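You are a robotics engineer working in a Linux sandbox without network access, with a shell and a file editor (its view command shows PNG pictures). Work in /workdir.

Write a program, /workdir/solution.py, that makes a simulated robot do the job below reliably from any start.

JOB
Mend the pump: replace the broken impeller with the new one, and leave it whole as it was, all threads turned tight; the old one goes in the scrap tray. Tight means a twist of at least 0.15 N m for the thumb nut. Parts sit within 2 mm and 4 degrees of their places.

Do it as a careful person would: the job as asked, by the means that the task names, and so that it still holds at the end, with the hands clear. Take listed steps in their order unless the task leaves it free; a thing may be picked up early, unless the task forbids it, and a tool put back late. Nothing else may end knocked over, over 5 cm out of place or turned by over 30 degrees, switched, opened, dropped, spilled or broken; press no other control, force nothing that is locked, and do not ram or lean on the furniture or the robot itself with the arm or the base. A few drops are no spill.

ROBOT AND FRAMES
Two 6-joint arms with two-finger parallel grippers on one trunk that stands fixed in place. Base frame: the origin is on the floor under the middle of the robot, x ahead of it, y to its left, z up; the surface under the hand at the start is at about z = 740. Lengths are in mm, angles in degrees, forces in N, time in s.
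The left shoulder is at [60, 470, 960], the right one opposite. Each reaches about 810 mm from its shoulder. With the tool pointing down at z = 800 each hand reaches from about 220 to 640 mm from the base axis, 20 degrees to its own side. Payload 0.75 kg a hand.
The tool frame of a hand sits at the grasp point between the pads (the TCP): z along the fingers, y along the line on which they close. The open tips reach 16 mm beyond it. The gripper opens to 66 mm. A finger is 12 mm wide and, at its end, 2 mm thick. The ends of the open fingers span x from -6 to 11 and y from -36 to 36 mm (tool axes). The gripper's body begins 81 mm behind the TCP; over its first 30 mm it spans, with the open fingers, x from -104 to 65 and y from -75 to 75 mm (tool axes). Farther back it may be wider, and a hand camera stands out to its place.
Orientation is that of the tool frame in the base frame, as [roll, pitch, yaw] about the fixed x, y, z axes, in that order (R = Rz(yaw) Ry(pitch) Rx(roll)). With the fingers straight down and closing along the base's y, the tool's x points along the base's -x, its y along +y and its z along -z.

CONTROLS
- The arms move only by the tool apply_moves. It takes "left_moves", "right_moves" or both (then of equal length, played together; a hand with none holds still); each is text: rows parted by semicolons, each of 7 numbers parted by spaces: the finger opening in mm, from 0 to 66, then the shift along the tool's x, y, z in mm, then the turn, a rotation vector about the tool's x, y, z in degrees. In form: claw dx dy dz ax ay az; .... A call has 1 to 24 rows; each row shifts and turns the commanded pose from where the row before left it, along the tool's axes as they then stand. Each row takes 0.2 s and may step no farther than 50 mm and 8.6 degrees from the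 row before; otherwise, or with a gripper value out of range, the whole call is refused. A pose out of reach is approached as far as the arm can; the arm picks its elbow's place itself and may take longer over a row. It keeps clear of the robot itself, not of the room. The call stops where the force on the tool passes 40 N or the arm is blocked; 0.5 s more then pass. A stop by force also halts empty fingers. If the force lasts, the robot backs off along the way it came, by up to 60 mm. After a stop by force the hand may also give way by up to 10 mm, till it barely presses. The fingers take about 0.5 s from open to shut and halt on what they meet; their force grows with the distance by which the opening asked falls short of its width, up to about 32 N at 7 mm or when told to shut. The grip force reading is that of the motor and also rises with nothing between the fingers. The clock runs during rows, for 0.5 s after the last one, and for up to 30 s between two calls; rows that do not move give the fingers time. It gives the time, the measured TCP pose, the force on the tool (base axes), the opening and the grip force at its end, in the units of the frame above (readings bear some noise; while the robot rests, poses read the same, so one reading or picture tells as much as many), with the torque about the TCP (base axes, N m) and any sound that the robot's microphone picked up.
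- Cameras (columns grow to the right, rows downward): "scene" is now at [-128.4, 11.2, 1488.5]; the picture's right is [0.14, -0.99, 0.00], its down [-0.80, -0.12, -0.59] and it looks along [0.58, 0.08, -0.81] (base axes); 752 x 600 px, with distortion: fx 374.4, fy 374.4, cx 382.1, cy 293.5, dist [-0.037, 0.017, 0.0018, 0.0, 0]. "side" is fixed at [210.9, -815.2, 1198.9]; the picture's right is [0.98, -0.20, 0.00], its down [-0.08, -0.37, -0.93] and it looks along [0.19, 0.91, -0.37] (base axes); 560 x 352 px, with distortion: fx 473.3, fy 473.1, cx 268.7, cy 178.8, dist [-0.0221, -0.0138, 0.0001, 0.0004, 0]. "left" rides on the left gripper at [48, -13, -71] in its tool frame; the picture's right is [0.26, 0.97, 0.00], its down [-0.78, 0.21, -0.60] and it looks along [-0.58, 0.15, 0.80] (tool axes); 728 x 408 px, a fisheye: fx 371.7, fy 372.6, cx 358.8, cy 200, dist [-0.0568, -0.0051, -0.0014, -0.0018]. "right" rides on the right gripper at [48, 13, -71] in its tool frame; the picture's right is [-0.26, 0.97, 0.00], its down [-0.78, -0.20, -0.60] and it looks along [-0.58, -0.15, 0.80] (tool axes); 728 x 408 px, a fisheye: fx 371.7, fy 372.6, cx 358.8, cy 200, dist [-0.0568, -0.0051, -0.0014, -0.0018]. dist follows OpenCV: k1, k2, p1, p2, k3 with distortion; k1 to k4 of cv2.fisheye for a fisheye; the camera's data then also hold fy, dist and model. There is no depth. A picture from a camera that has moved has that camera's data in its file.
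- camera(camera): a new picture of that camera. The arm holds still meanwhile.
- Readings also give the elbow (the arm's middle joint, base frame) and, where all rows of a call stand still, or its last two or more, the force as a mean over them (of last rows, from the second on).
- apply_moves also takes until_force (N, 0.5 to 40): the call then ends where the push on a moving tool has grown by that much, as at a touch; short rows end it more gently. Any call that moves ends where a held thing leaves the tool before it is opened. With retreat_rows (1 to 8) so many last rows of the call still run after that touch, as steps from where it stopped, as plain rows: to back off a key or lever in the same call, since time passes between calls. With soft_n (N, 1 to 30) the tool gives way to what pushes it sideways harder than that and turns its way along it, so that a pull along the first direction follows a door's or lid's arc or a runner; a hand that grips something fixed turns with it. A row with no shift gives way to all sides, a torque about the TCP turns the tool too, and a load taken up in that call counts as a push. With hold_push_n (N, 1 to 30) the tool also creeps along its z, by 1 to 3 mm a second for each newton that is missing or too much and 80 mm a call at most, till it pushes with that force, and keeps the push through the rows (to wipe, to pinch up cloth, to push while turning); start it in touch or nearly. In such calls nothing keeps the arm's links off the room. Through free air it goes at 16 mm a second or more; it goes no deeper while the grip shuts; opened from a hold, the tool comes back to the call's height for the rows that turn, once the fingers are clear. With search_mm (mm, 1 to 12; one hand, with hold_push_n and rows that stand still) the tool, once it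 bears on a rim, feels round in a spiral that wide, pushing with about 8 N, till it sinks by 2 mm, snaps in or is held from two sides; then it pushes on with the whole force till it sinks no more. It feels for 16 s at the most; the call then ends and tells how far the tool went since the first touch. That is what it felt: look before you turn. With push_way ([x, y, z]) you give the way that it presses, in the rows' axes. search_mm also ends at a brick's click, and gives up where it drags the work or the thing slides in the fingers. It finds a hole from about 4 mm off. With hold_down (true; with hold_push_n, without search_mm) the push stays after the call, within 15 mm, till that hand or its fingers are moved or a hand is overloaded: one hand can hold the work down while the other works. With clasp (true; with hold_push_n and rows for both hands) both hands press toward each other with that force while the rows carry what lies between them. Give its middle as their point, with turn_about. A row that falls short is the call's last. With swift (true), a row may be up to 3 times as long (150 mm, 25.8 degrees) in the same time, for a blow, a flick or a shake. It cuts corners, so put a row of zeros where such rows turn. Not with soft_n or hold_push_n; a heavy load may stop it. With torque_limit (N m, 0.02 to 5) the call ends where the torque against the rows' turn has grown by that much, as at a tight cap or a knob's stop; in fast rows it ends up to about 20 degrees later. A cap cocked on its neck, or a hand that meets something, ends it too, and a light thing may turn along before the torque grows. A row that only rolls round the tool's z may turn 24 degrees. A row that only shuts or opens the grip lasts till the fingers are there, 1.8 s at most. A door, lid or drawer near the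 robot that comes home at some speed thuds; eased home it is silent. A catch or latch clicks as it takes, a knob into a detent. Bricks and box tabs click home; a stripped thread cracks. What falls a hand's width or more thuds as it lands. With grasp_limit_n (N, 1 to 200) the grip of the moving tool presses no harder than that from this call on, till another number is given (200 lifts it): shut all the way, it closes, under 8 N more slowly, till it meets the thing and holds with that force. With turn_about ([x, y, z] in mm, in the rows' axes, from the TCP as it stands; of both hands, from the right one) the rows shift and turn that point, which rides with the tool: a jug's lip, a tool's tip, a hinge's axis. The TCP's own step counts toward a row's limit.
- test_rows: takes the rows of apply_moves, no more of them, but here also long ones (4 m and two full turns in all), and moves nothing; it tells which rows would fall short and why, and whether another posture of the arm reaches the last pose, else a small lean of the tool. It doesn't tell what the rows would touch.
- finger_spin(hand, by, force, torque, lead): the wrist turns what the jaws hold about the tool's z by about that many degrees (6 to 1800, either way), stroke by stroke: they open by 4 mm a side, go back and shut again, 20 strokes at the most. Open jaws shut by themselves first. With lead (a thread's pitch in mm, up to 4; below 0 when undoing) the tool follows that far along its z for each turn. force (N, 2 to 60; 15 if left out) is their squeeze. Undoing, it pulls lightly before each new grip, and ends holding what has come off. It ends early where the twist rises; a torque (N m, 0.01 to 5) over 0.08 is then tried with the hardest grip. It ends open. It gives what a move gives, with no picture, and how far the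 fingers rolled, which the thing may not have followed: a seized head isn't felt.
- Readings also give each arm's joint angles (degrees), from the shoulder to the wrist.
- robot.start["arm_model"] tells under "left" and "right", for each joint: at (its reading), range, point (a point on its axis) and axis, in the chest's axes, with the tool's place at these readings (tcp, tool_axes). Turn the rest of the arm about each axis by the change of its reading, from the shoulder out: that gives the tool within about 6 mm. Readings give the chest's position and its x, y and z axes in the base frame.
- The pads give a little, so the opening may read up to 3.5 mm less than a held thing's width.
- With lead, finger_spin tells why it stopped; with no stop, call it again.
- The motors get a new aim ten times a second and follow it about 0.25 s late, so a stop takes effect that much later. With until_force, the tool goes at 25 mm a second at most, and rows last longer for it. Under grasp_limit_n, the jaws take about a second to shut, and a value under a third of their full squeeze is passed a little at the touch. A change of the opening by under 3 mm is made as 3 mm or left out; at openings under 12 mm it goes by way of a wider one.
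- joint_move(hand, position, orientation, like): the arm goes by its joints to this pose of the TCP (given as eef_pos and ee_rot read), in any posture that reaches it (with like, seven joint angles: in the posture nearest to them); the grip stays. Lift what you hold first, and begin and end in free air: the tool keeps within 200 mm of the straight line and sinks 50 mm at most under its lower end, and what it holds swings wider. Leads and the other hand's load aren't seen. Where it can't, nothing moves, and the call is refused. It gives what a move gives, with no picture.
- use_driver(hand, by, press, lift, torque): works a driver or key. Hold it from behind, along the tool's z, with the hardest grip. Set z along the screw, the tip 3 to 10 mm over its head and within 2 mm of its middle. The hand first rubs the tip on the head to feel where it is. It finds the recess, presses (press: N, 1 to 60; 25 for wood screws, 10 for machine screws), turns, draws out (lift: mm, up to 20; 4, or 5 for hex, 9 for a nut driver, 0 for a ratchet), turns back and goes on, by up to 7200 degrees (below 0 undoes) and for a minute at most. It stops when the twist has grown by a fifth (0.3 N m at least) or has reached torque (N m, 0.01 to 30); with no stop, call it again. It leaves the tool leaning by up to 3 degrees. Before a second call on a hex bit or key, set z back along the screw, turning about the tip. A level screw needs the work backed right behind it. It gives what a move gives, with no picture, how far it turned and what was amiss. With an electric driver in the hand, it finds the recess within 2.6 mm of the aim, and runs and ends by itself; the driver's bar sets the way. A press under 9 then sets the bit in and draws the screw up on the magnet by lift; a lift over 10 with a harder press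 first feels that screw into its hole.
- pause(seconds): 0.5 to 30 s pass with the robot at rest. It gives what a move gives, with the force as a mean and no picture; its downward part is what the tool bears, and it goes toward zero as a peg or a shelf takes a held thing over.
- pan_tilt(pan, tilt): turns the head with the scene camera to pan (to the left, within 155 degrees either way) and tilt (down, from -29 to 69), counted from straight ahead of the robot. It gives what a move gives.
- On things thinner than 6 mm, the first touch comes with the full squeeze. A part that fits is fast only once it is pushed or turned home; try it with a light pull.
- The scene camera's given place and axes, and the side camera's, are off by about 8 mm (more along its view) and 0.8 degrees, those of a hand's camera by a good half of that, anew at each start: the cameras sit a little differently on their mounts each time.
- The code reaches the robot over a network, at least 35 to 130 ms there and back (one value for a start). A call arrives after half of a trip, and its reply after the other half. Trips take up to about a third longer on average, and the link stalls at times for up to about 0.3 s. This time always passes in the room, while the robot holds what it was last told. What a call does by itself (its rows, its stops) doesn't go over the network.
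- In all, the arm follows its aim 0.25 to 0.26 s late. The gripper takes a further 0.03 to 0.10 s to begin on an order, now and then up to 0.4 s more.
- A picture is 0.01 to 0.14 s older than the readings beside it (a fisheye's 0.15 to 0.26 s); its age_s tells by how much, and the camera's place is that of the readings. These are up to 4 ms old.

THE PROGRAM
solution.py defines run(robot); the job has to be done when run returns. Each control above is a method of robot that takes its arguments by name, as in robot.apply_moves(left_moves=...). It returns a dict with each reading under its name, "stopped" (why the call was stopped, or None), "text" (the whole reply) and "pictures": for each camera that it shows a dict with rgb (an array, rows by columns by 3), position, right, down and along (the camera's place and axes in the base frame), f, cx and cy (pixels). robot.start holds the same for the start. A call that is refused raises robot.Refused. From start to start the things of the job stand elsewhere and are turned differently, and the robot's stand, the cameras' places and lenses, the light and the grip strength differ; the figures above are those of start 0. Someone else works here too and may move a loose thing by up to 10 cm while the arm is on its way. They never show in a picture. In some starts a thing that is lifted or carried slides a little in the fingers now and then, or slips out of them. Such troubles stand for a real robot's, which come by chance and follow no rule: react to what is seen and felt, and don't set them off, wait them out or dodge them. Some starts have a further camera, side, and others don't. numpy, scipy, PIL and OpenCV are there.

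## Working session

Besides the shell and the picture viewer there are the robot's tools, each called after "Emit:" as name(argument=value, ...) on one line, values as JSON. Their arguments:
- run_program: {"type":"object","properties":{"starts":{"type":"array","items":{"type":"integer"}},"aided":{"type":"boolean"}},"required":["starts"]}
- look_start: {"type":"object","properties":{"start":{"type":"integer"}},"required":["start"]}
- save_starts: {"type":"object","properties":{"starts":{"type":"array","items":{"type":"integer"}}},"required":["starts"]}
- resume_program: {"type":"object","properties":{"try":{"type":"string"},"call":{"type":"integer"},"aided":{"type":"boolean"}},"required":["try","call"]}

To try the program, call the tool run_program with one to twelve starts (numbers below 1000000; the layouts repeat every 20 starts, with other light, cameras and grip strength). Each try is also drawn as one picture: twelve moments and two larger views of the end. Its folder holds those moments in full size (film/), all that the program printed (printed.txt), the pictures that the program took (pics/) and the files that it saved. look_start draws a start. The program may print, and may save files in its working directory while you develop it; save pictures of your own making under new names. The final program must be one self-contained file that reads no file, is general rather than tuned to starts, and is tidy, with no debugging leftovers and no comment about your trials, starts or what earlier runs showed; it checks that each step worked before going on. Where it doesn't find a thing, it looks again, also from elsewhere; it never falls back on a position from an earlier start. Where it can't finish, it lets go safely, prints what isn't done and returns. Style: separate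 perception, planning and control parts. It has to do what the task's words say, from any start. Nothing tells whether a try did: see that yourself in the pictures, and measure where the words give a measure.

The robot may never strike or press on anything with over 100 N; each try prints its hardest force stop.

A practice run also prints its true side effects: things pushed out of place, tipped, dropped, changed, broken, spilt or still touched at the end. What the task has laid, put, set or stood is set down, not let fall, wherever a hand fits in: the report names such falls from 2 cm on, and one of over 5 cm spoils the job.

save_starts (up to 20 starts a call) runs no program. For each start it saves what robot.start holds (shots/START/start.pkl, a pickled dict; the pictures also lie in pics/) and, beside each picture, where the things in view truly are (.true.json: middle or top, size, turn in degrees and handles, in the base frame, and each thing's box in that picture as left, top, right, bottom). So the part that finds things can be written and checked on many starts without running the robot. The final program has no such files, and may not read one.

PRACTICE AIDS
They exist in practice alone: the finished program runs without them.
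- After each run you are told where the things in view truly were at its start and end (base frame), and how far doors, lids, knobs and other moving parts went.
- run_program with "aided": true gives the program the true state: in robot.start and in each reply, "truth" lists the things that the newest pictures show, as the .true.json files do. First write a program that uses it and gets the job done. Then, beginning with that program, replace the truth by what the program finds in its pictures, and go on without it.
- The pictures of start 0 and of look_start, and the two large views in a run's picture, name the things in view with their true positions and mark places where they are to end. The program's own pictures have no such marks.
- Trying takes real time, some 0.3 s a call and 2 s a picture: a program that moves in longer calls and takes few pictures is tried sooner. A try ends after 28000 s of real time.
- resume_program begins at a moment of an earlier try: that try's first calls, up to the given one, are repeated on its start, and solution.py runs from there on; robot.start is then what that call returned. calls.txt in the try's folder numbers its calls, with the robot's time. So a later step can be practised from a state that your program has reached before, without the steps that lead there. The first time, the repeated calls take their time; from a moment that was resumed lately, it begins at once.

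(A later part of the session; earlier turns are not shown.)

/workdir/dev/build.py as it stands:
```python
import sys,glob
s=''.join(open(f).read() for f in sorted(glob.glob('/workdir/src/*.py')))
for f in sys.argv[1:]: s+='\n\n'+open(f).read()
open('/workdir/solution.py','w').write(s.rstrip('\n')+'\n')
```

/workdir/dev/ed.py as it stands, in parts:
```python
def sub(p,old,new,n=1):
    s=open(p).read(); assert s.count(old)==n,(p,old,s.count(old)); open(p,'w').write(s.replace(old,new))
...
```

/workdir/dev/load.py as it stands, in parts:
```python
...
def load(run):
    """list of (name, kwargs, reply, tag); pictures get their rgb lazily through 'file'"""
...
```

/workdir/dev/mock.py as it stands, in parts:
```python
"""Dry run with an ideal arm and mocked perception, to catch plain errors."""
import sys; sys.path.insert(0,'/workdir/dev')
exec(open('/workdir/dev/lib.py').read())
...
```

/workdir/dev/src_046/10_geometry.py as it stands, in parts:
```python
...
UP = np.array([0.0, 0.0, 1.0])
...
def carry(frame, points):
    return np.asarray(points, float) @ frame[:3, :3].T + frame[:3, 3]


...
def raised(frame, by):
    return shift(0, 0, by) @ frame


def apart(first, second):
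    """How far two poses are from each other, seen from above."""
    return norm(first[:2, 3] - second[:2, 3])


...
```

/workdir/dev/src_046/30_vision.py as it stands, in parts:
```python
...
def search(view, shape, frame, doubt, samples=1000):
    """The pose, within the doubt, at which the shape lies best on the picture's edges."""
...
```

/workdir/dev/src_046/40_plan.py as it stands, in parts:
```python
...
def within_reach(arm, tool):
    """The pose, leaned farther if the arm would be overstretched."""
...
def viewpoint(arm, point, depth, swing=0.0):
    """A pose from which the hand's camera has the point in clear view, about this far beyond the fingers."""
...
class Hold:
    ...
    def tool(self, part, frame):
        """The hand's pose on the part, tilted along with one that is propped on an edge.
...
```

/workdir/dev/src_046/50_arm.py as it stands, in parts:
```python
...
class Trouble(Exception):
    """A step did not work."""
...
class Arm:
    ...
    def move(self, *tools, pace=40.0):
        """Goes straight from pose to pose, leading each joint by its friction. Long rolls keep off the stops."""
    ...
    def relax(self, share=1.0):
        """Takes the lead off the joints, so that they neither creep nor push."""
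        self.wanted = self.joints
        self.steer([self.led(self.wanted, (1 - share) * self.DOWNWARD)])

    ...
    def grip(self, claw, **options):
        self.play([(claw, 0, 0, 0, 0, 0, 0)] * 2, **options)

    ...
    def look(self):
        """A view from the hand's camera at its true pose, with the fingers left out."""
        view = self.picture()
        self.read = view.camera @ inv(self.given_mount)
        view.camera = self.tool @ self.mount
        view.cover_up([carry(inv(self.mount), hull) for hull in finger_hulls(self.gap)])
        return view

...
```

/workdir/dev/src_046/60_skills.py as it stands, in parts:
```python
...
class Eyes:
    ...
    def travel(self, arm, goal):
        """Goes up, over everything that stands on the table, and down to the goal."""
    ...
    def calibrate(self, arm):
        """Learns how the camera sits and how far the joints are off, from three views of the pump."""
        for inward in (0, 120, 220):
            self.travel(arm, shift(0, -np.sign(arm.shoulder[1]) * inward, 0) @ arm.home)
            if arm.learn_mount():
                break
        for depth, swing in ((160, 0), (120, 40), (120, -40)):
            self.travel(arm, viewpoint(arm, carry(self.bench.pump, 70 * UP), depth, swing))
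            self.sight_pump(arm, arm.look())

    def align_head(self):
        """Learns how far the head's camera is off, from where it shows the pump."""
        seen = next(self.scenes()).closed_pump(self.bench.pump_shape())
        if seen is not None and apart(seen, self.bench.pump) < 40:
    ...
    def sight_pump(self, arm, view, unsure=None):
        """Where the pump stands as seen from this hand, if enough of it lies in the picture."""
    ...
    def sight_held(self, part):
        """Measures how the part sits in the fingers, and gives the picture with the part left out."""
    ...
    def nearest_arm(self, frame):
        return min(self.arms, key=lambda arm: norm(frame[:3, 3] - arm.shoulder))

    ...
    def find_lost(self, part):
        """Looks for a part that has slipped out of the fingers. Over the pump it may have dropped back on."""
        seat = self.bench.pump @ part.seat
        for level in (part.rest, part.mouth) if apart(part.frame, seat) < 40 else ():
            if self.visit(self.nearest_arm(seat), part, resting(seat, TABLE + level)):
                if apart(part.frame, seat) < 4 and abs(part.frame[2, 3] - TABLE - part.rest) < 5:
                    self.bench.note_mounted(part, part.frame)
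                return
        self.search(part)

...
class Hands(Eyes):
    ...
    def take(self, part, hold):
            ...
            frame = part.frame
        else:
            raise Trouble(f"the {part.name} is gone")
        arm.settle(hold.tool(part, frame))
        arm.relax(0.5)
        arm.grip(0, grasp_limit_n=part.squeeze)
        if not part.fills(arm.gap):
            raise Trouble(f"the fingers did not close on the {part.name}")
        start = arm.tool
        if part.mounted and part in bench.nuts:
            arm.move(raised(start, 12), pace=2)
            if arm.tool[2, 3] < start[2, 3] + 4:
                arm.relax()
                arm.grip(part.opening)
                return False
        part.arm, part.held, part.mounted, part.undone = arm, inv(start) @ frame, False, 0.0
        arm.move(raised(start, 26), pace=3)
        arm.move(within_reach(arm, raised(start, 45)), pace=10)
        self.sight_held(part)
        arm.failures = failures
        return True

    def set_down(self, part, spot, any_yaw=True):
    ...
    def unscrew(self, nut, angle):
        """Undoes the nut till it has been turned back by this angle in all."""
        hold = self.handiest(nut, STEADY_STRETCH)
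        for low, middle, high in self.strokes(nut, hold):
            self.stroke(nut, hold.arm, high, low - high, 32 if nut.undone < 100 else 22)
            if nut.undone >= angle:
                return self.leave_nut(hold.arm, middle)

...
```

```bash
cd /workdir; cat src/37_sight.py; cat src/35_scene.py; ls runs | sed 's/_start.*//' | uniq -c | tail -22
```

```text
# ======================================================================================================
# Perception: the parts as a hand's camera shows them
# ======================================================================================================


def see_pump(view, shape, expected):
    """Fits the pump near its expected place, and failing that, farther round about."""
    near = passed_on(doubt_of(2, 2, 1, 1), view.camera, expected) + doubt_of(1.5, 1, 0.1, 1.5)
    fit = locate(view, shape, expected, near)
    for radius in (35, 120):
        if fit.share < 0.45:
            guess = hunt(view, shape, expected, radius, range(-radius // 3, radius // 3 + 1, 6))[0].frame
            wide = passed_on(doubt_of(5, 5, 2.5, 2.5), view.camera, guess) + doubt_of(4, 2, 0.1, 3)
            fit = max(fit, locate(view, shape, guess, wide, 0.65), key=lambda fit: fit.share * fit.good(0))
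    return fit


def likeliest(fits, expected):
    """The best of the fits. One that is turned about as expected has a small lead."""
    return max(fits, key=lambda fit: fit.good(0) * (fit.share + 0.06 * (fit.frame[:3, 0] @ expected[:3, 0] > 0.7)))


def with_twins(view, part, shape, fit):
    """The fit, and others at the turns after which the part looks nearly the same."""
    doubt = part.doubt(1, 1, 1, 2)
    return [fit] + [refine(view, shape, fit.frame @ pose(about_z(angle)), doubt) for angle in part.twins]


def see_standing(view, part, expected, radius):
    """Fits a part that stands as expected, within the radius of that place."""
    doubt = part.doubt(3, 1.5, 0.7, 4)
    fits = [refine(view, part.shape, expected, doubt)]
    if fits[0].share < 0.65 or radius > 10:
        guesses = hunt(view, part.shape, expected, radius, part.yaws, 4)[:2]
        fits += [locate(view, part.shape, guess.frame, doubt, 0.65) for guess in guesses]
    return likeliest(fits, expected)


def see_any_way(view, part, spot, radius):
    """Fits a part within the radius of a spot. A nut may have tipped over, and another part may lean on an edge."""
    if part.shape is NUT:
        rests = (np.eye(4), (0,)), (ON_SIDE, range(0, 360, 10)), (ON_HEAD, (0,))
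        guesses = [(guess, passed_on(doubt_of(3, 1.5, 1, 5), np.eye(4), rest))
                   for rest, yaws in rests for guess in hunt(view.reddened(), NUT, spot, radius, yaws, 8, rest)[:2]]
    else:
        guesses = [(guess, doubt) for guess in hunt(view, part.shape, spot, radius, part.yaws, 8)[:2]
                   for doubt in (doubt_of(3, 1.5, 1, 5), doubt_of(4, 4, 12, 12))]
    fits = [locate(view, part.shape, guess.frame, doubt, 0.65) for guess, doubt in guesses]
    return [fit for fit in fits if fit.good(0.62)]


def has_colour(view, part, fit):
    """Whether the fit of a nut lies on something red. The other parts are told by their edges alone."""
    body = [polar(radius, angle, z) for radius, z in ((5, 6), (5, 16), (9, 26), (9, 34)) for angle in range(0, 360, 45)]
    return part.shape is not NUT or view.red_share(carry(fit.frame, body)) > 0.5


def see_loose(view, bench, part, expected, radius):
    """The best fit of a part that rests within the radius of its expected place, or None."""
    def believed(fit):
        return fit.good() and has_colour(view, part, fit) and not bench.taken(fit.frame, part)

    first = see_standing(view, part, expected, radius)
    to_beat = first.share + 0.1 if believed(first) else 0
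    spots = bench.spots_near(expected, part, radius) if to_beat < 0.8 else ()
    fits = [fit for spot in spots for fit in see_any_way(view, part, spot, radius + 10) if fit.share > to_beat]
    best = max(filter(believed, fits + [first]), key=lambda fit: fit.share, default=None)
    return best and likeliest(with_twins(view, part, part.shape, best), expected)


def see_seated(view, part, shape, seat):
    """Fits a part on its studs or shaft, where it may stand somewhat higher or lower than expected."""
    doubt = part.doubt(0.7, 1.5, 0.5, 2)
    fits = [refine(view, shape, raised(seat, part.rise + by), doubt) for by in (0, -1.5, 1.5, 3)]
    if max(fit.share for fit in fits) < 0.55:
        fits.append(locate(view, shape, raised(seat, 3), part.doubt(1.5, 4, 1, 4)))
    return likeliest(with_twins(view, part, shape, max(fits, key=lambda fit: fit.share)), seat)


def see_held(view, part, tool):
    """Fits a part between the fingers, where it may have slid or swung along the pads."""
    expected = tool @ part.held
    for play in (1, 3):
        slides = np.diag(np.square([1.5 * play, 0.7, 1.5 * play, 1.2, 3 * play, 0.01]))
        doubt = passed_on(slides, tool @ shift(*PINCH), expected) + part.doubt(0.1, 0.1, 0.1, 2 * play)
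        fit = locate(view, part.shape, expected, doubt, 0.7)
        if fit.good():
            break
    return fit


def see_tray(view, expected):
    """The tray's place if it stands near the expected one, or None."""
    guess = hunt(view, TRAY, expected, 30, range(-12, 13, 4))[0].frame
    fit = refine(view, TRAY, guess, doubt_of(4, 2, 1, 3))
    floor = [(x, y, TRAY_FLOOR) for x in range(-60, 61, 20) for y in range(-45, 46, 15)]
    return standing(fit.frame, TABLE) if fit.good(0.4, 25) and view.red_share(carry(fit.frame, floor)) > 0.6 else None


class Calibration:
    """A Kalman filter over the joint offsets of both arms and the pump's place, fed by sightings of the pump."""

    def __init__(self, arms):
        self.arms = arms
        self.doubt = np.diag(np.square([1, 1, 1, 2.5, 2.5, 2.5] * 2 + [12, 12, 5]))

    def forget_pump(self):
        self.doubt[12:, 12:] += np.diag(np.square([40, 40, 15]))

    def learn(self, arm, view, fit, pump):
        """Corrects the arms, the view and the fit, and gives the pump's new place."""
        first = 6 * self.arms.index(arm)
        slots = np.r_[first:first + 6, 12:15]
        local, joints, middle = inv(view.camera) @ fit.frame, arm.joints, shift(0, 0, 100)

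        def mismatch(state):
            seen = forward(joints + state[:6], arm.shoulder) @ arm.mount @ local
            return step_of(inv(upright(state[6], state[7], TABLE, state[8]) @ middle) @ seen @ middle)

        self.doubt += np.diag(np.square([0.03] * 12 + [0.5, 0.5, 0.3]))
        prior = np.r_[self.arms[0].offsets, self.arms[1].offsets, pump[:2, 3], bearing(pump[:, 0])]
        state = prior.copy()
        for attempt in range(4):
            error = mismatch(state[slots])
            slopes = np.zeros((6, 15))
            slopes[:, slots] = np.stack([mismatch(state[slots] + 0.01 * axis) - error for axis in np.eye(9)], 1) / 0.01
            weights = inv(slopes @ self.doubt @ slopes.T + doubt_of(1.0, 1.0, 0.35, 0.3) + fit.spread)
            if attempt == 0 and error @ weights @ error > 30:
                self.forget_pump()
                continue
            gain = self.doubt @ slopes.T @ weights
            state = prior - gain @ (error + slopes @ (prior - state))
        self.doubt -= gain @ slopes @ self.doubt
        self.arms[0].offsets, self.arms[1].offsets = state[:6], state[6:12]
        view.camera = arm.tool @ arm.mount
        fit.frame = view.camera @ local
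        return upright(state[12], state[13], TABLE, state[14])


# ======================================================================================================
# Perception: the table as the head's camera shows it
# ======================================================================================================

# Points 3 mm apart on the table's top.
GRID = np.stack(np.meshgrid(np.arange(180.0, 801, 3), np.arange(-600.0, 601, 3), [TABLE], indexing="ij"), -1)[:, :, 0]


def newest(found, known):
    return known if found is None else found


class Scene:
    """Finds things on the table, to within a centimetre or two. The slip corrects the camera's given place."""

    def __init__(self, picture, slip):
        self.view = View(picture)
        self.view.camera = shift(*slip) @ self.view.camera
        self.ground = self.view.pixels(GRID)
        middle = self.view.sample(self.view.image, self.ground[40:120, 100:300]).reshape(-1, 3)
        greyest = middle[np.argsort(np.ptp(middle, axis=1) / (middle.mean(1) + 1))[:len(middle) // 2]]
        cast = np.median(greyest / (greyest.mean(1)[:, None] + 1), axis=0)
        hue, saturation, value = cv2.split(cv2.cvtColor((self.view.image / cast).astype(np.float32), cv2.COLOR_RGB2HSV))
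        self.red = (np.abs(wrap(hue)) < 14) & (saturation > 0.33) & (value > 45)
        self.brown = (np.abs(hue - 30) < 14) & (saturation > 0.25) & (value > 45)

    def patches(self, colour, level, least, most):
        """The middles of the patches of a colour that lie over the table, by their area in square mm."""
        count, labels = cv2.connectedComponents(cv2.morphologyEx(np.uint8(colour), cv2.MORPH_OPEN, np.ones((3, 3))))
        points = GRID + (0, 0, level)
        pixels = self.view.pixels(points)
        labels = self.view.sample(labels, pixels) * self.view.shows(pixels)
        areas = 9 * np.bincount(labels.ravel(), minlength=count)
        return [points[labels == k].mean(0) * (1, 1, 0) + TABLE * UP
                for k in np.argsort(-areas) if k and least < areas[k] < most]

    def best(self, shape, middles, radius, yaws, share):
        """The best place of the shape near one of the middles, or None."""
        fits = [hunt(self.view, shape, shift(*middle), radius, yaws)[0] for middle in middles]
        fits = [fit for fit in fits if fit.good(share, 20)]
        return standing(max(fits, key=lambda fit: fit.share).frame, middles[0][2]) if fits else None

    def tray(self):
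        return self.best(TRAY, self.patches(self.red, 18, 5000, 35000)[:2], 45, range(-180, 0, 5), 0.45)

    def board(self):
        return self.best(BOARD, self.patches(self.brown, 6, 15000, 90000)[:3], 70, range(-180, 0, 3), 0.45)

    def nuts(self, level):
        return self.patches(self.red, level + 28, 150, 2200)

    def closed_pump(self, shape):
        """The pump's place, told by the triangle of its red nuts."""
        middles = [sum(three) / 3 - sum(STUDS) / 3 for three in combinations(self.nuts(NUT_SEAT), 3)
                   if all(abs(norm(a - b) - 90) < 17 for a, b in combinations(three, 2))]
        return self.best(shape, middles[:5], 20, range(0, 360, 5), 0.4)

    def candidates(self, part, around):
        """Likely places of a part that was last known at a pose, best first."""
        if part.shape is NUT:
            frames = sorted((shift(*middle) for middle in self.nuts(0)), key=partial(apart, around))
            return [frame for frame in frames if apart(frame, around) < 250]
        yaws = np.arange(0, part.period, 10 if part.period > 90 else 30) if part.period else (0,)
        return [fit.frame for fit in hunt(self.view, part.shape, around, 175, yaws)]

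    def room(self):
        """For each point of the grid, how far it is to the nearest edge in the picture."""
        strength = self.view.slopes()[0] / (self.view.image.mean(2) + 20)
        busy = self.view.sample(cv2.dilate(strength, np.ones((2, 2))), self.ground) > 0.055
        _, labels, sizes, _ = cv2.connectedComponentsWithStats(np.uint8(busy | ~self.view.shows(self.ground)))
        free = (labels == 0) | (sizes[labels, cv2.CC_STAT_AREA] < 25)
        return 3 * cv2.distanceTransform(np.uint8(free), cv2.DIST_L2, 5)


      2 025
      1 026
      1 027
      1 028
      2 029
      1 030
      1 031
      1 032
      3 033
      2 034
      1 035
      8 036
      3 037
     12 038
      8 039
     12 040
     12 041
     12 042
     12 043
     12 044
      8 045
      9 046
```

```bash
cd /workdir; cat > dev/lifts.py <<'E'
"""Rise of the hand in the first lift of a nut off its stud."""
import sys,glob,pickle,re,numpy as np
np.set_printoptions(precision=1,suppress=True)
rows=[]
for d in sorted(glob.glob('/workdir/runs/0[34]*_start*')):
    try: log=pickle.load(open(d+'/log.pkl','rb')); L=open(d+'/dev.txt').read().split('\n')
    except Exception: continue
    if int(d.split('/')[-1][:3])<36: continue
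    st=None; und=0
    for l in L:
        w=l.split()
        if len(w)<3 or not w[0].isdigit(): continue
        if w[2]=='stroke>': und=float(w[5])
        if w[2]=='take' and 'nut' in l: st=dict(side=w[5],lean=w[7],m=False)
        elif st and w[2]=='sight_mounted>': st['m']=True; st['z']=re.search(r'\[(.*?)\]',l).group(1).split()[2]
        elif st and st['m'] and w[2]=='grip>' and 'i' not in st: st['i']=int(w[0])
        elif st and w[2] in('take>','recover'):
            if 'i' in st:
                i,s=st['i'],st['side']; P=[log[i+k][2] for k in range(4)]
                z=[p.get(s+'_eef_pos',[0,0,np.nan])[2] for p in P]; F=[p.get(s+'_force',[0,0,np.nan])[2] for p in P]
                rows.append((z[1]-z[0],d.split('/')[-1],st['lean'],und,st['z'],np.array(z[1:])-z[0],np.array(F),w[2:4]))
            st=None
rows.sort(key=lambda r:r[0]); print(len(rows))
for r in rows[:22]+rows[-2:]: print(*r[1:])
print(np.percentile([r[0] for r in rows],[10,25,50,75]))
E
python3 dev/lifts.py
```

```text
272
046_start31 l22 2300.0 3.8 [1.3 0.7 0.1] [  5.6 -10.1  -4.6  -0.3] ['take>', 'False']
036_start2 l13 2322.0 4. [1.5 1.5 1.3] [ 0.2 -3.1 -0.3 -0.6] ['take>', 'False']
036_start2 l3 2552.0 4.1 [1.7 2.1 2. ] [ 3.8 -6.   0.6 -0.8] ['take>', 'False']
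036_start2 l14 4677.0 4.2 [1.7 2.1 3.2] [ 3.3 -6.2 -0.1 -1.2] ['take>', 'False']
036_start2 l14 2802.0 4.3 [1.8 3.8 3. ] [ 0.4 -4.4 -2.1 -1.1] ['take>', 'False']
046_start230 l16 2296.0 4.5 [1.8 0.4 0.3] [ 1.1 -9.9 -5.9 -1.3] ['take>', 'False']
046_start291 l22 2296.0 3.9 [1.9 0.8 0.4] [  2.  -10.3  -6.3   0.6] ['take>', 'False']
046_start271 l22 2294.0 4.5 [2.1 0.6 0.1] [  0.5 -10.6  -3.6   0.5] ['take>', 'False']
036_start3 l0 2547.0 4.2 [2.3 2.5 2.3] [ 0.9 -6.8  0.9  0.7] ['take>', 'False']
036_start8 l0 2264.0 4.2 [2.4 4.  3.1] [ 4.4 -5.4  0.9  0.8] ['take>', 'False']
036_start8 l0 3558.0 3.4 [2.4 2.3 2.3] [ 4.4 -4.2  0.7  1.1] ['take>', 'False']
036_start2 l14 4677.0 4.3 [2.4 1.5 1.5] [ 2.8 -6.2 -0.4 -1.8] ['take>', 'False']
036_start0 l0 2548.0 2.5 [2.5 4.3 4.3] [ 1.5 -5.5  1.5 -0.2] ['take>', 'False']
036_start2 l14 4677.0 3.9 [2.6 2.1 2.3] [ 0.5 -4.9 -1.4 -1.2] ['take>', 'False']
038_start11 l22 2298.0 3.8 [2.7 2.4 1.1] [  3.9 -10.2  -5.7   0.7] ['take>', 'False']
046_start111 l22 2301.0 4. [2.8 2.3 0.7] [ -0.7 -10.5  -5.1  -0.8] ['take>', 'False']
036_start8 l0 2911.0 2.9 [2.9 3.1 3.2] [ 3.8 -4.4  0.1  0. ] ['take>', 'False']
036_start2 l14 3551.0 3.5 [2.9 1.5 2.4] [ 2.8 -4.4 -1.2 -0.7] ['take>', 'False']
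036_start0 l0 2867.0 2.5 [ 3.2 22.  40.5] [ 0.3 -4.4 -5.1 -3.4] ['take>', 'True']
040_start31 l22 2277.0 4. [ 3.2  1.9 -0.2] [-0.2 -9.4 -4.1 -0.4] ['take>', 'False']
036_start2 l0 2551.0 3.5 [ 3.3 23.3 41. ] [-0.4 -4.7 -5.4 -4.8] ['take>', 'True']
036_start10 l3 2551.0 3.7 [ 3.3 21.5 40.5] [ 3.6 -3.3 -5.1 -3.9] ['take>', 'True']
039_start18 l0 2380.0 3.6 [13.7 23.3 42.4] [ 0.2 -2.7 -4.3 -4.9] ['take>', 'True']
043_start99 l0 2550.0 3.3 [14.  25.1 45.3] [ 0.2 -3.6 -3.9 -4. ] ['take>', 'True']
[ 3.9  8.   9.5 10.7]
```

```bash
cd /workdir; sed -i 's/<36: continue/<38: continue/; s/rows\[:22\]/rows[:34]/' dev/lifts.py; python3 dev/lifts.py
```

```text
239
046_start31 l22 2300.0 3.8 [1.3 0.7 0.1] [  5.6 -10.1  -4.6  -0.3] ['take>', 'False']
046_start230 l16 2296.0 4.5 [1.8 0.4 0.3] [ 1.1 -9.9 -5.9 -1.3] ['take>', 'False']
046_start291 l22 2296.0 3.9 [1.9 0.8 0.4] [  2.  -10.3  -6.3   0.6] ['take>', 'False']
046_start271 l22 2294.0 4.5 [2.1 0.6 0.1] [  0.5 -10.6  -3.6   0.5] ['take>', 'False']
038_start11 l22 2298.0 3.8 [2.7 2.4 1.1] [  3.9 -10.2  -5.7   0.7] ['take>', 'False']
046_start111 l22 2301.0 4. [2.8 2.3 0.7] [ -0.7 -10.5  -5.1  -0.8] ['take>', 'False']
040_start31 l22 2277.0 4. [ 3.2  1.9 -0.2] [-0.2 -9.4 -4.1 -0.4] ['take>', 'False']
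040_start30 l15 2273.0 4. [ 3.3  0.9 -0.1] [ -0.2 -12.3  -5.4  -1.4] ['take>', 'False']
046_start110 l16 2300.0 4.5 [ 4.2  8.7 23.4] [  6.  -12.7 -16.2 -16.9] ['recover', '*****']
040_start25 l2 2283.0 4.9 [ 5.5 21.3 39.5] [ 1.4 -4.9 -3.6 -3.5] ['take>', 'True']
046_start222 l13 2264.0 4.7 [ 5.5 20.2 39.7] [ 2.7 -6.3 -4.4 -3.6] ['take>', 'True']
038_start14 l7 2280.0 4.6 [ 6.4 22.3 40.1] [ 4.6 -5.1 -3.4 -3.4] ['take>', 'True']
043_start87 l10 2263.0 4.7 [ 6.5 21.2 38.9] [-0.2 -4.8 -4.6 -4. ] ['take>', 'True']
043_start94 l8 2283.0 4.4 [ 6.5 21.6 40. ] [ 0.6 -4.8 -4.4 -4.6] ['take>', 'True']
040_start35 l9 2283.0 4. [ 6.6 22.9 39.8] [ 1.8 -5.7 -4.9 -4.5] ['take>', 'True']
046_start230 l16 2833.0 3.5 [ 6.8 21.2 39.3] [ 1.4 -5.5 -4.1 -4.1] ['take>', 'True']
043_start84 l2 2325.0 3.7 [ 6.9 21.1 40.1] [ 0.6 -5.6 -4.1 -4.3] ['take>', 'True']
041_start58 l0 2265.0 4.8 [ 7.  23.  41.7] [-1.1 -4.4 -3.3 -3.6] ['take>', 'True']
038_start15 l7 2366.0 3.6 [ 7.1 23.5 40.9] [-0.6 -3.6 -1.7 -3.6] ['take>', 'True']
038_start7 l10 2300.0 4.7 [ 7.1 21.5 39.7] [ 3.6 -4.6 -3.7 -4.3] ['take>', 'True']
040_start31 l6 2279.0 4.2 [ 7.3 22.2 38.5] [ 3.5 -4.6 -5.  -4.7] ['take>', 'True']
038_start4 l1 2302.0 5.6 [ 7.3 20.7 43.6] [ 0.6 -5.1 -4.9 -2.6] ['take>', 'True']
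038_start5 l10 2268.0 4.5 [ 7.3 22.5 38.6] [ 4.  -5.3 -4.  -4. ] ['take>', 'True']
040_start35 l0 2532.0 3.8 [ 7.4 21.2 40.6] [ 0.9 -6.  -4.7 -4.6] ['take>', 'True']
043_start80 l0 2280.0 4.2 [ 7.4 22.  40.4] [ 5.3 -5.6 -4.2 -4.6] ['take>', 'True']
046_start225 l10 2262.0 4. [ 7.4 21.1 41.4] [ 0.1 -3.8 -3.8 -3.7] ['take>', 'True']
042_start68 l0 2484.0 4.6 [ 7.5 22.1 41.7] [ 0.9 -5.8 -5.3 -3.6] ['take>', 'True']
046_start291 l22 2820.0 4.2 [ 7.5 22.3 40.1] [ 3.4 -4.1 -4.  -3.8] ['take>', 'True']
040_start31 l22 2814.0 4.3 [ 7.6 21.2 41.2] [ 5.4 -3.5 -4.5 -3.9] ['take>', 'True']
042_start69 l0 2466.0 6.1 [ 7.6 22.4 40.8] [ 4.3 -4.8 -4.6 -4.1] ['take>', 'True']
038_start11 l0 2316.0 3.9 [ 7.7 20.6 39.6] [-0.2 -5.4 -4.1 -4.1] ['take>', 'True']
040_start36 l0 2289.0 4.1 [ 7.7 23.2 41.8] [ 0.7 -4.4 -3.3 -4.2] ['take>', 'True']
043_start88 l0 2325.0 3.4 [ 7.7 23.7 41.1] [ 6.  -5.5 -4.  -4. ] ['take>', 'True']
043_start82 l3 2288.0 2.8 [ 7.8 21.2 40.3] [ 0.  -2.9 -3.5 -3.5] ['take>', 'True']
039_start18 l0 2380.0 3.6 [13.7 23.3 42.4] [ 0.2 -2.7 -4.3 -4.9] ['take>', 'True']
043_start99 l0 2550.0 3.3 [14.  25.1 45.3] [ 0.2 -3.6 -3.9 -4. ] ['take>', 'True']
[ 7.4  8.8  9.8 11. ]
```

```bash
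cd /workdir; cat > dev/lifts2.py <<'E'
import sys,glob,pickle,re,numpy as np
np.set_printoptions(precision=1,suppress=True)
R={}
for d in sorted(glob.glob('/workdir/runs/0[34]*_start*')):
    if int(d.split('/')[-1][:3])<38: continue
    try: log=pickle.load(open(d+'/log.pkl','rb')); L=open(d+'/dev.txt').read().split('\n')
    except Exception: continue
    st=None
    for l in L:
        w=l.split()
        if len(w)<3 or not w[0].isdigit(): continue
        if w[2]=='take': st=dict(side='left' if ' left ' in l else 'right',name=w[3],m=False)
        elif st and w[2]=='sight_mounted>': st['m']=True
        elif st and w[2]=='grip>' and 'i' not in st: st['i']=int(w[0])
        elif st and w[2] in('take>','recover'):
            if 'i' in st:
                i,s=st['i'],st['side']; P=[log[i+k][2] for k in range(4)]
                z=[p.get(s+'_eef_pos',[0,0,np.nan])[2] for p in P]; F=[p.get(s+'_force',[0,0,np.nan])[2] for p in P]
                k=2 if st['name']=='thumb' and st['m'] else 1
                R.setdefault((st['name'],st['m']),[]).append((z[k]-z[0],d.split('/')[-1],np.array(z[1:])-z[0],np.array(F),w[2:4]))
            st=None
for k,rows in R.items():
    rows=[r for r in rows if r[4][1]!='False']
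    rows.sort(key=lambda r:r[0]); print(k,len(rows),np.percentile([r[0] for r in rows],[10,50,90]))
    for r in rows[:4]: print('   ',*r[1:])
E
python3 dev/lifts2.py; cat dev/ed.py; cat dev/b.sh; cat dev/e17.py; sed -n 80,120p dev/trace.py
```

```text
('thumb', True) 231 [21.3 23.5 25.3]
    046_start110 [ 4.2  8.7 23.4] [  6.  -12.7 -16.2 -16.9] ['recover', '*****']
    040_start22 [ 8.9 19.8 41.8] [ 2.4 -3.8 -5.  -3.9] ['take>', 'True']
    046_start111 [10.7 20.  42.1] [ 0.2 -3.  -3.4 -4.1] ['take>', 'True']
    046_start222 [ 5.5 20.2 39.7] [ 2.7 -6.3 -4.4 -3.6] ['take>', 'True']
('cover', True) 57 [20.4 21.9 23.8]
    043_start87 [19.7 39.4 40.2] [-0.2 -5.5 -3.9 -4.4] ['take>', 'True']
    043_start84 [19.9 38.7 39.2] [ 3.  -4.8 -4.6 -4.6] ['take>', 'True']
    041_start41 [20.  39.  39.7] [ 3.4 -5.3 -5.6 -4.4] ['take>', 'True']
    040_start35 [20.2 37.1 37.7] [ 1.  -5.4 -4.6 -4.4] ['take>', 'True']
('broken', True) 50 [20.8 22.4 23.9]
    038_start15 [19.9 39.2 39.7] [ 2.4 -4.4 -5.3 -5.2] ['take>', 'True']
    040_start30 [20.  37.9 39.5] [-1.5 -4.4 -4.  -4.1] ['take>', 'True']
    043_start84 [20.  39.3 39.8] [ 2.7 -4.1 -4.3 -3.5] ['take>', 'True']
    038_start0 [20.5 39.6 40.1] [-0.9 -4.9 -3.9 -4.8] ['take>', 'True']
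('new', False) 70 [23.6 25.8 28.1]
    040_start38 [ 0.  -0.1 31.3] [ 0.3 -0.3  0.5 -4.7] ['recover', '*****']
    038_start3 [19.1 39.8 40.2] [ 3.6 -4.2 -3.7 -4.5] ['take>', 'True']
    038_start12 [21.4 37.6 38.1] [ 3.  -3.7 -4.7 -3.6] ['take>', 'True']
    040_start22 [21.8 41.9 42.4] [ 1.6 -4.3 -4.6 -4. ] ['take>', 'True']
('cover', False) 45 [21.5 24.6 26.5]
    042_start61 [18.3 36.5 37. ] [ 1.7 -5.3 -4.8 -5.5] ['take>', 'True']
    041_start41 [18.3 37.  39.9] [ 0.5 -5.8 -4.9 -3.5] ['take>', 'True']
    040_start21 [19.6 37.8 38.5] [ 3.2 -5.3 -5.  -4.7] ['take>', 'True']
    041_start59 [20.5 39.6 41.9] [ 4.1 -5.8 -3.4 -4.2] ['take>', 'True']
('thumb', False) 232 [22.  25.2 27.6]
    041_start53 [ 0.   0.6 31. ] [ 1.3  1.7  1.5 -4.8] ['recover', '*****']
    041_start53 [ 0.  -0.4 29.9] [ 0.7  0.8  0.5 -4. ] ['recover', '*****']
    046_start110 [ 5.9 18.3 18.6] [  1.6 -14.3 -18.6 -18.2] ['take>', 'True']
    046_start110 [ 8.8 20.4 20.7] [  2.4 -15.4 -18.8 -17.5] ['take>', 'True']
('broken', False) 12 [21.2 24.2 25.6]
    040_start35 [20.6 40.2 42.2] [ 0.6 -4.2 -4.2 -3.3] ['take>', 'True']
    043_start93 [21.1 39.5 40.6] [ 3.9 -3.8 -4.8 -4.3] ['take>', 'True']
    038_start13 [21.9 39.3 40.2] [ 1.5 -3.7 -4.  -4.1] ['take>', 'True']
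    041_start48 [22.8 40.4 40.9] [ 2.7 -4.6 -5.2 -4.1] ['take>', 'True']
def sub(p,old,new,n=1):
    s=open(p).read(); assert s.count(old)==n,(p,old,s.count(old)); open(p,'w').write(s.replace(old,new))
def between(p,a,b,new):
    s=open(p).read(); i=s.index(a); j=s.index(b,i) if b else len(s); open(p,'w').write(s[:i]+new+s[j:])
#!/bin/bash
cd /workdir; python3 dev/build.py dev/trace.py && python3 -m py_compile solution.py
LAYOUTS={0: (335, 4), 1: (314, 7), 2: (468, -80), 3: (418, -97), 4: (424, -44), 5: (489, -101), 6: (369, 68), 7: (425, -45), 8: (331, -42), 9: (387, -74), 10: (453, 27), 11: (550, -130), 12: (414, -94), 13: (422, 57), 14: (431, 67), 15: (441, 19), 16: (414, -89), 17: (356, -40), 18: (386, 67), 19: (330, 19)}
def layout(robot):
    p=[t['centre'] for t in robot.start['truth'] if t['name']=='pump motor'][0]
    return min(LAYOUTS,key=lambda n:norm(np.array(LAYOUTS[n])-p[:2]))
def census(j,tag):
    next(j.scenes()); say('##',tag,*[(t['name'][:8],[round(x) for x in t['centre']],round(t.get('tilt',0))) for t in _T.robot.truth if 'centre' in t and any(x in t['name'] for x in ('pump m','pump c','nut','imp'))])
def slip(arm,part,v=(0,0,0)):
    say('## SLIP',part.name,_f(arm.tool@part.held))
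    v=arm.aim[:3,:3].T@np.array(v,float); arm.play([(0,*v,0,0,0),(part.opening,*v,0,0,0),(part.opening,*v,0,0,0),(part.opening,0,0,0,0,0,0),(part.opening,0,0,0,0,0,0),(0,0,0,0,0,0,0),(0,0,0,0,0,0,0),(0,0,0,0,0,0,0)],may_stop=True); arm.wanted=arm.joints
    raise Trouble('the held thing left the tool')
def arm_drop(j,part,how,rnd):
    """Arms a one-shot mishap."""
    b=j.bench
    if how in('transit','lift'):
        def travel(arm,goal):
            if b.load_of(arm) is not part: return Eyes.travel(j,arm,goal)
            del j.travel
            if how=='transit':
                mid=arm.tool.copy(); s=rnd.uniform(.45,.9); mid[:2,3]+=s*(goal-mid)[:2,3]; mid[2,3]=max(mid[2,3],b.top()+22+part.pinch+12); Eyes.travel(j,arm,mid)
                slip(arm,part,polar(8,bearing(goal[:3,3]-mid[:3,3])))
            slip(arm,part)
        j.travel=travel
    if how=='hover':
        def lower(p,goal):
            del j.lower; slip(p.arm,p)
        j.lower=lower
def tip(j,nut,rnd,head=False):
    """Leaves the parked nut lying somewhere near, as if someone had moved it."""
    b=j.bench; belief=nut.frame.copy(); arm=j.nearest_arm(nut.frame)
    def lay(lean):
        pts,costs=rate_spots(b,nut,[arm],20); d=norm(pts[:,:2]-belief[:2,3],axis=1); costs=costs+np.abs(d-rnd.uniform(40,90))*.2+rnd.uniform(0,1,len(d)); spot=b.spot_at(pts[costs.argmin()])
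        h=min(leaned_holds(b,arm,nut,carry(spot,14*UP),np.arange(0,360,15),lean),key=lambda h:h.cost+rnd.uniform(0,2))
        F=grasp(spot[:3,3],h.heading,lean)@nut.held; F=raised(F,spot[2,3]-carry(F,np.vstack(NUT.hulls()))[:,2].min()); j.set_down(nut,F,any_yaw=False)
    j.visit(arm,nut,nut.frame); j.take(nut,plan_hold(b,arm,nut,nut.frame,15)); lay(-28)
    if head and nut.fallen:
        knob=bearing(nut.frame[:,2]); p=nut.grip_point(nut.frame)
        h=min([h for a in j.arms for h in list(leaned_holds(b,a,nut,p,[knob],36))+list(leaned_holds(b,a,nut,p,[knob+180],-30))],key=lambda h:h.cost)
        if h.cost<12: arm=h.arm; j.take(nut,h); lay(-30 if h.lean>0 else 40)
    census(j,'tipped'); nut.frame=belief
def fake(F,rnd,far=80): 
    return shift(*polar(far,rnd.uniform(0,360)))@F@pose(about_z(rnd.uniform(-25,25)))
def fake_part(j,part,rnd):
    b=j.bench
    for _ in range(200):
        F=fake(part.frame,rnd); F[2,3]=b.level(F[:3,3])
        if b.crowding(part,F[None,:3,3],[])[0]<(3 if part is not b.cover else 25) and norm(F[:2,3])>290: say('## FAKE',part.name,_f(part.frame),'->',_f(F)); part.frame=F; return
def do(j,tag,action):
    t=_T.robot.now; say('## BEGIN',tag); ok=j.persist(action,j.recover); say('## RESULT',tag,ok,'%.0f s'%(_T.robot.now-t)); print('##',tag,ok)
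    vars(j).pop('travel',None); vars(j).pop('lower',None)
    return ok
def e_nuts(j,rnd,k):
    b=j.bench; nut=b.nuts[k]; j.screw_tight=lambda n:j.sight_mounted(*(j.handiest(n).arm,n)) if not j.reach_over(n,j.handiest(n)) else None
    trials=['transit','side','head','lift','hover','transit2']; trials=[trials[i] for i in rnd.permutation(6)]
    for how in trials:
        if _T.robot.now>1500: return
        if how in('transit','lift'): arm_drop(j,nut,how,rnd)
        if not do(j,'remove '+how,partial(j.remove,nut)): return
        if how in('side','head'): 
            try: tip(j,nut,rnd,how=='head')
            except Trouble as t: say('## TIP FAILED',t); j.recover(t)
        if how=='hover': arm_drop(j,nut,how,rnd)
        if how=='transit2': arm_drop(j,nut,'transit',rnd)
        if not do(j,'mount '+how,partial(j.mount,nut)): return
        nut.undone=THREAD+60
def e_rest(j,rnd,v):
    b=j.bench
    for k,n in enumerate(b.nuts):
        if k==2 and v==0: b.pump=fake(b.pump,rnd); say('## FAKE pump')
        if not do(j,'nut',partial(j.remove,n)): return
    arm_drop(j,b.cover,('transit','lift','none')[v],rnd)
    if not do(j,'cover off',partial(j.remove,b.cover)): return
    if v==1: b.pump=fake(b.pump,rnd); say('## FAKE pump')
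    arm_drop(j,b.old,('lift','transit','none')[v],rnd)
    if v==2:
        def sight_tray(arm):
            del j.sight_tray; b.tray=fake(b.tray,rnd,70); say('## FAKE tray'); j.travel(arm,within_reach(arm,viewpoint(arm,carry(b.tray,15*UP),150))); return j.sight_tray(arm)
        j.sight_tray=sight_tray
    if not do(j,'scrap',j.scrap): return
    arm_drop(j,b.new,('hover','transit','transit')[v],rnd)
    if not do(j,'new',partial(j.mount,b.new)): return
    if v==2:
        def dock(p):
            del j.dock; b.pump=fake(b.pump,rnd); say('## FAKE pump'); j.dock(p)
        j.dock=dock
    if v!=1: fake_part(j,b.cover,rnd)
    else: arm_drop(j,b.cover,'hover',rnd)
    if not do(j,'cover on',partial(j.mount,b.cover)): return
    fake_part(j,b.nuts[1],rnd); do(j,'nut on',partial(j.mount,b.nuts[1]))
def _run(robot):
    n=layout(robot); j=Job(robot); rnd=np.random.default_rng(n+100); do(j,'prepare',j.prepare)
    rest={0:0,1:1,19:2,18:0,9:1,8:2}
    if n in rest: e_rest(j,rnd,rest[n])
    else: e_nuts(j,rnd,{6:1,13:1,14:1,15:1,10:1}.get(n,2))
    j.persist(j.withdraw); census(j,'end')
    _wrap(Hands, 'try_twist', after=lambda r, j, n, h, m: (float(r), 'lean %.0f' % h.lean, *_arm(h.arm)))
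    _wrap(Job, 'recover', lambda j, t: ('*****', t))
    for n in ('remove', 'mount'): _wrap(Job, n, lambda j, p: ('=====', p.name))
    _wrap(Job, 'scrap', lambda j: ('=====',))
_run = run
def run(robot, out='dev.txt', dump=True):
    _T.out = open(out, 'w'); _T.robot = w = _Log(robot); instrument()
    try:
        _run(w)
        r = w.camera(camera='scene'); say('END', *[(t['name'], t['centre'], t['yaw'], t.get('tilt')) for t in w.truth if 'centre' in t and any(x in t['name'] for x in ('pump m', 'pump c', 'nut', 'imp', 'tray'))])
    except Exception:
        print(_tb.format_exc()[-600:]); say(_tb.format_exc())
    finally:
        if dump: _pk.dump(w.log, open('log.pkl', 'wb'))
```

```bash
cd /workdir; cat > /tmp/e1.py <<'E'
import sys; sys.path.insert(0,'/workdir/dev')
from ed import *
p='/workdir/src/60_skills.py'
sub(p,'''        start = arm.tool
        if part.mounted and part in bench.nuts:
            arm.move(raised(start, 12), pace=2)
            if arm.tool[2, 3] < start[2, 3] + 4:
                arm.relax()
                arm.grip(part.opening)
                return False
        part.arm, part.held, part.mounted, part.undone = arm, inv(start) @ frame, False, 0.0
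        arm.move(raised(start, 26), pace=3)
        arm.move(within_reach(arm, raised(start, 45)), pace=10)
        self.sight_held(part)
        arm.failures = failures
        return True
''','''        start, on_stud = arm.tool, part.mounted and part in bench.nuts
        if on_stud and not self.comes_up(arm, part, start, 12, 4.8):
            return False
        before = part.mounted, part.undone
        part.arm, part.held, part.mounted, part.undone = arm, inv(start) @ frame, False, 0.0
        if not self.comes_up(arm, part, start, 26, 14):
            part.arm, part.lost, (part.mounted, part.undone) = None, not before[0], before
            raise Trouble(f"the {part.name} is held fast")
        arm.move(within_reach(arm, raised(start, 45)), pace=10)
        self.sight_held(part)
        arm.failures = failures
        return True

    def comes_up(self, arm, part, start, lift, least):
        """Lifts the gripped part slowly. If the hand does not follow, it goes back down and opens."""
        arm.move(raised(start, lift), pace=2 if lift < 20 else 3)
        follows = arm.tool[2, 3] > start[2, 3] + least
        if not follows:
            arm.move(start, pace=4)
            arm.relax()
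            arm.grip(part.opening)
        return follows
''')
sub(p,'''            if nut.undone >= angle:
''','''            if nut.undone >= angle + self.LEAN_LOSS * hold.lean:
''')
sub(p,'''        """Undoes the nut till it has been turned back by this angle in all."""''','''        """Undoes the nut till it has been turned back by this angle in all, and by what a leaned hand loses."""''')
sub(p,'''        seat = self.bench.pump @ part.seat
        for level in (part.rest, part.mouth) if apart(part.frame, seat) < 40 else ():
''','''        if part in self.bench.nuts and apart(part.frame, self.bench.pump) < 100:
            self.view_pump(self.nearest_arm(part.frame), 160)
        seat = self.bench.pump @ part.seat
        for level in (part.rest, part.mouth) if apart(part.frame, seat) < 40 else ():
''')
sub(p,'''        for depth, swing in ((160, 0), (120, 40), (120, -40)):
            self.travel(arm, viewpoint(arm, carry(self.bench.pump, 70 * UP), depth, swing))
            self.sight_pump(arm, arm.look())
''','''        for depth, swing in ((160, 0), (120, 40), (120, -40)):
            self.view_pump(arm, depth, swing)

    def view_pump(self, arm, depth, swing=0.0):
        self.travel(arm, viewpoint(arm, carry(self.bench.pump, 70 * UP), depth, swing))
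        self.sight_pump(arm, arm.look())
''')
E
python3 /tmp/e1.py; grep -n "def take" -A48 src/60_skills.py | head -70
```

```text
201:    def take(self, part, hold):
202-        """Takes the part from the table or off the pump. Tells whether it came free."""
203-        arm, bench = hold.arm, self.bench
204-        if part.loose and hold.risk > UNSAFE:
205-            raise Trouble(f"the {part.name} lies where no hand can safely take it")
206-        failures = arm.failures
207-        if part.loose:
208-            arm.failures = failures + [hold.tool(part, part.frame)]
209-        self.reach_over(part, hold)
210-        arm.settle(raised(hold.tool(part, bench.place_of(part)), 24), within=3)
211-        if part.mounted:
212-            frame = self.sight_mounted(arm, part)[0]
213-        elif self.sight_loose(arm, part, part.frame, 8):
214-            frame = part.frame
215-        else:
216-            raise Trouble(f"the {part.name} is gone")
217-        arm.settle(hold.tool(part, frame))
218-        arm.relax(0.5)
219-        arm.grip(0, grasp_limit_n=part.squeeze)
220-        if not part.fills(arm.gap):
221-            raise Trouble(f"the fingers did not close on the {part.name}")
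222-        start, on_stud = arm.tool, part.mounted and part in bench.nuts
223-        if on_stud and not self.comes_up(arm, part, start, 12, 4.8):
224-            return False
225-        before = part.mounted, part.undone
226-        part.arm, part.held, part.mounted, part.undone = arm, inv(start) @ frame, False, 0.0
227-        if not self.comes_up(arm, part, start, 26, 14):
228-            part.arm, part.lost, (part.mounted, part.undone) = None, not before[0], before
229-            raise Trouble(f"the {part.name} is held fast")
230-        arm.move(within_reach(arm, raised(start, 45)), pace=10)
231-        self.sight_held(part)
232-        arm.failures = failures
233-        return True
234-
235-    def comes_up(self, arm, part, start, lift, least):
236-        """Lifts the gripped part slowly. If the hand does not follow, it goes back down and opens."""
237-        arm.move(raised(start, lift), pace=2 if lift < 20 else 3)
238-        follows = arm.tool[2, 3] > start[2, 3] + least
239-        if not follows:
240-            arm.move(start, pace=4)
241-            arm.relax()
242-            arm.grip(part.opening)
243-        return follows
244-
245-    def set_down(self, part, spot, any_yaw=True):
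246-        """Lowers the part till it touches, and lets go."""
247-        arm, bench = part.arm, self.bench
248-        heading = heading_of(hand_at(bench, part, spot)) if any_yaw else None
249-        self.travel(arm, hand_for(part, raised(spot, 30), heading))
```

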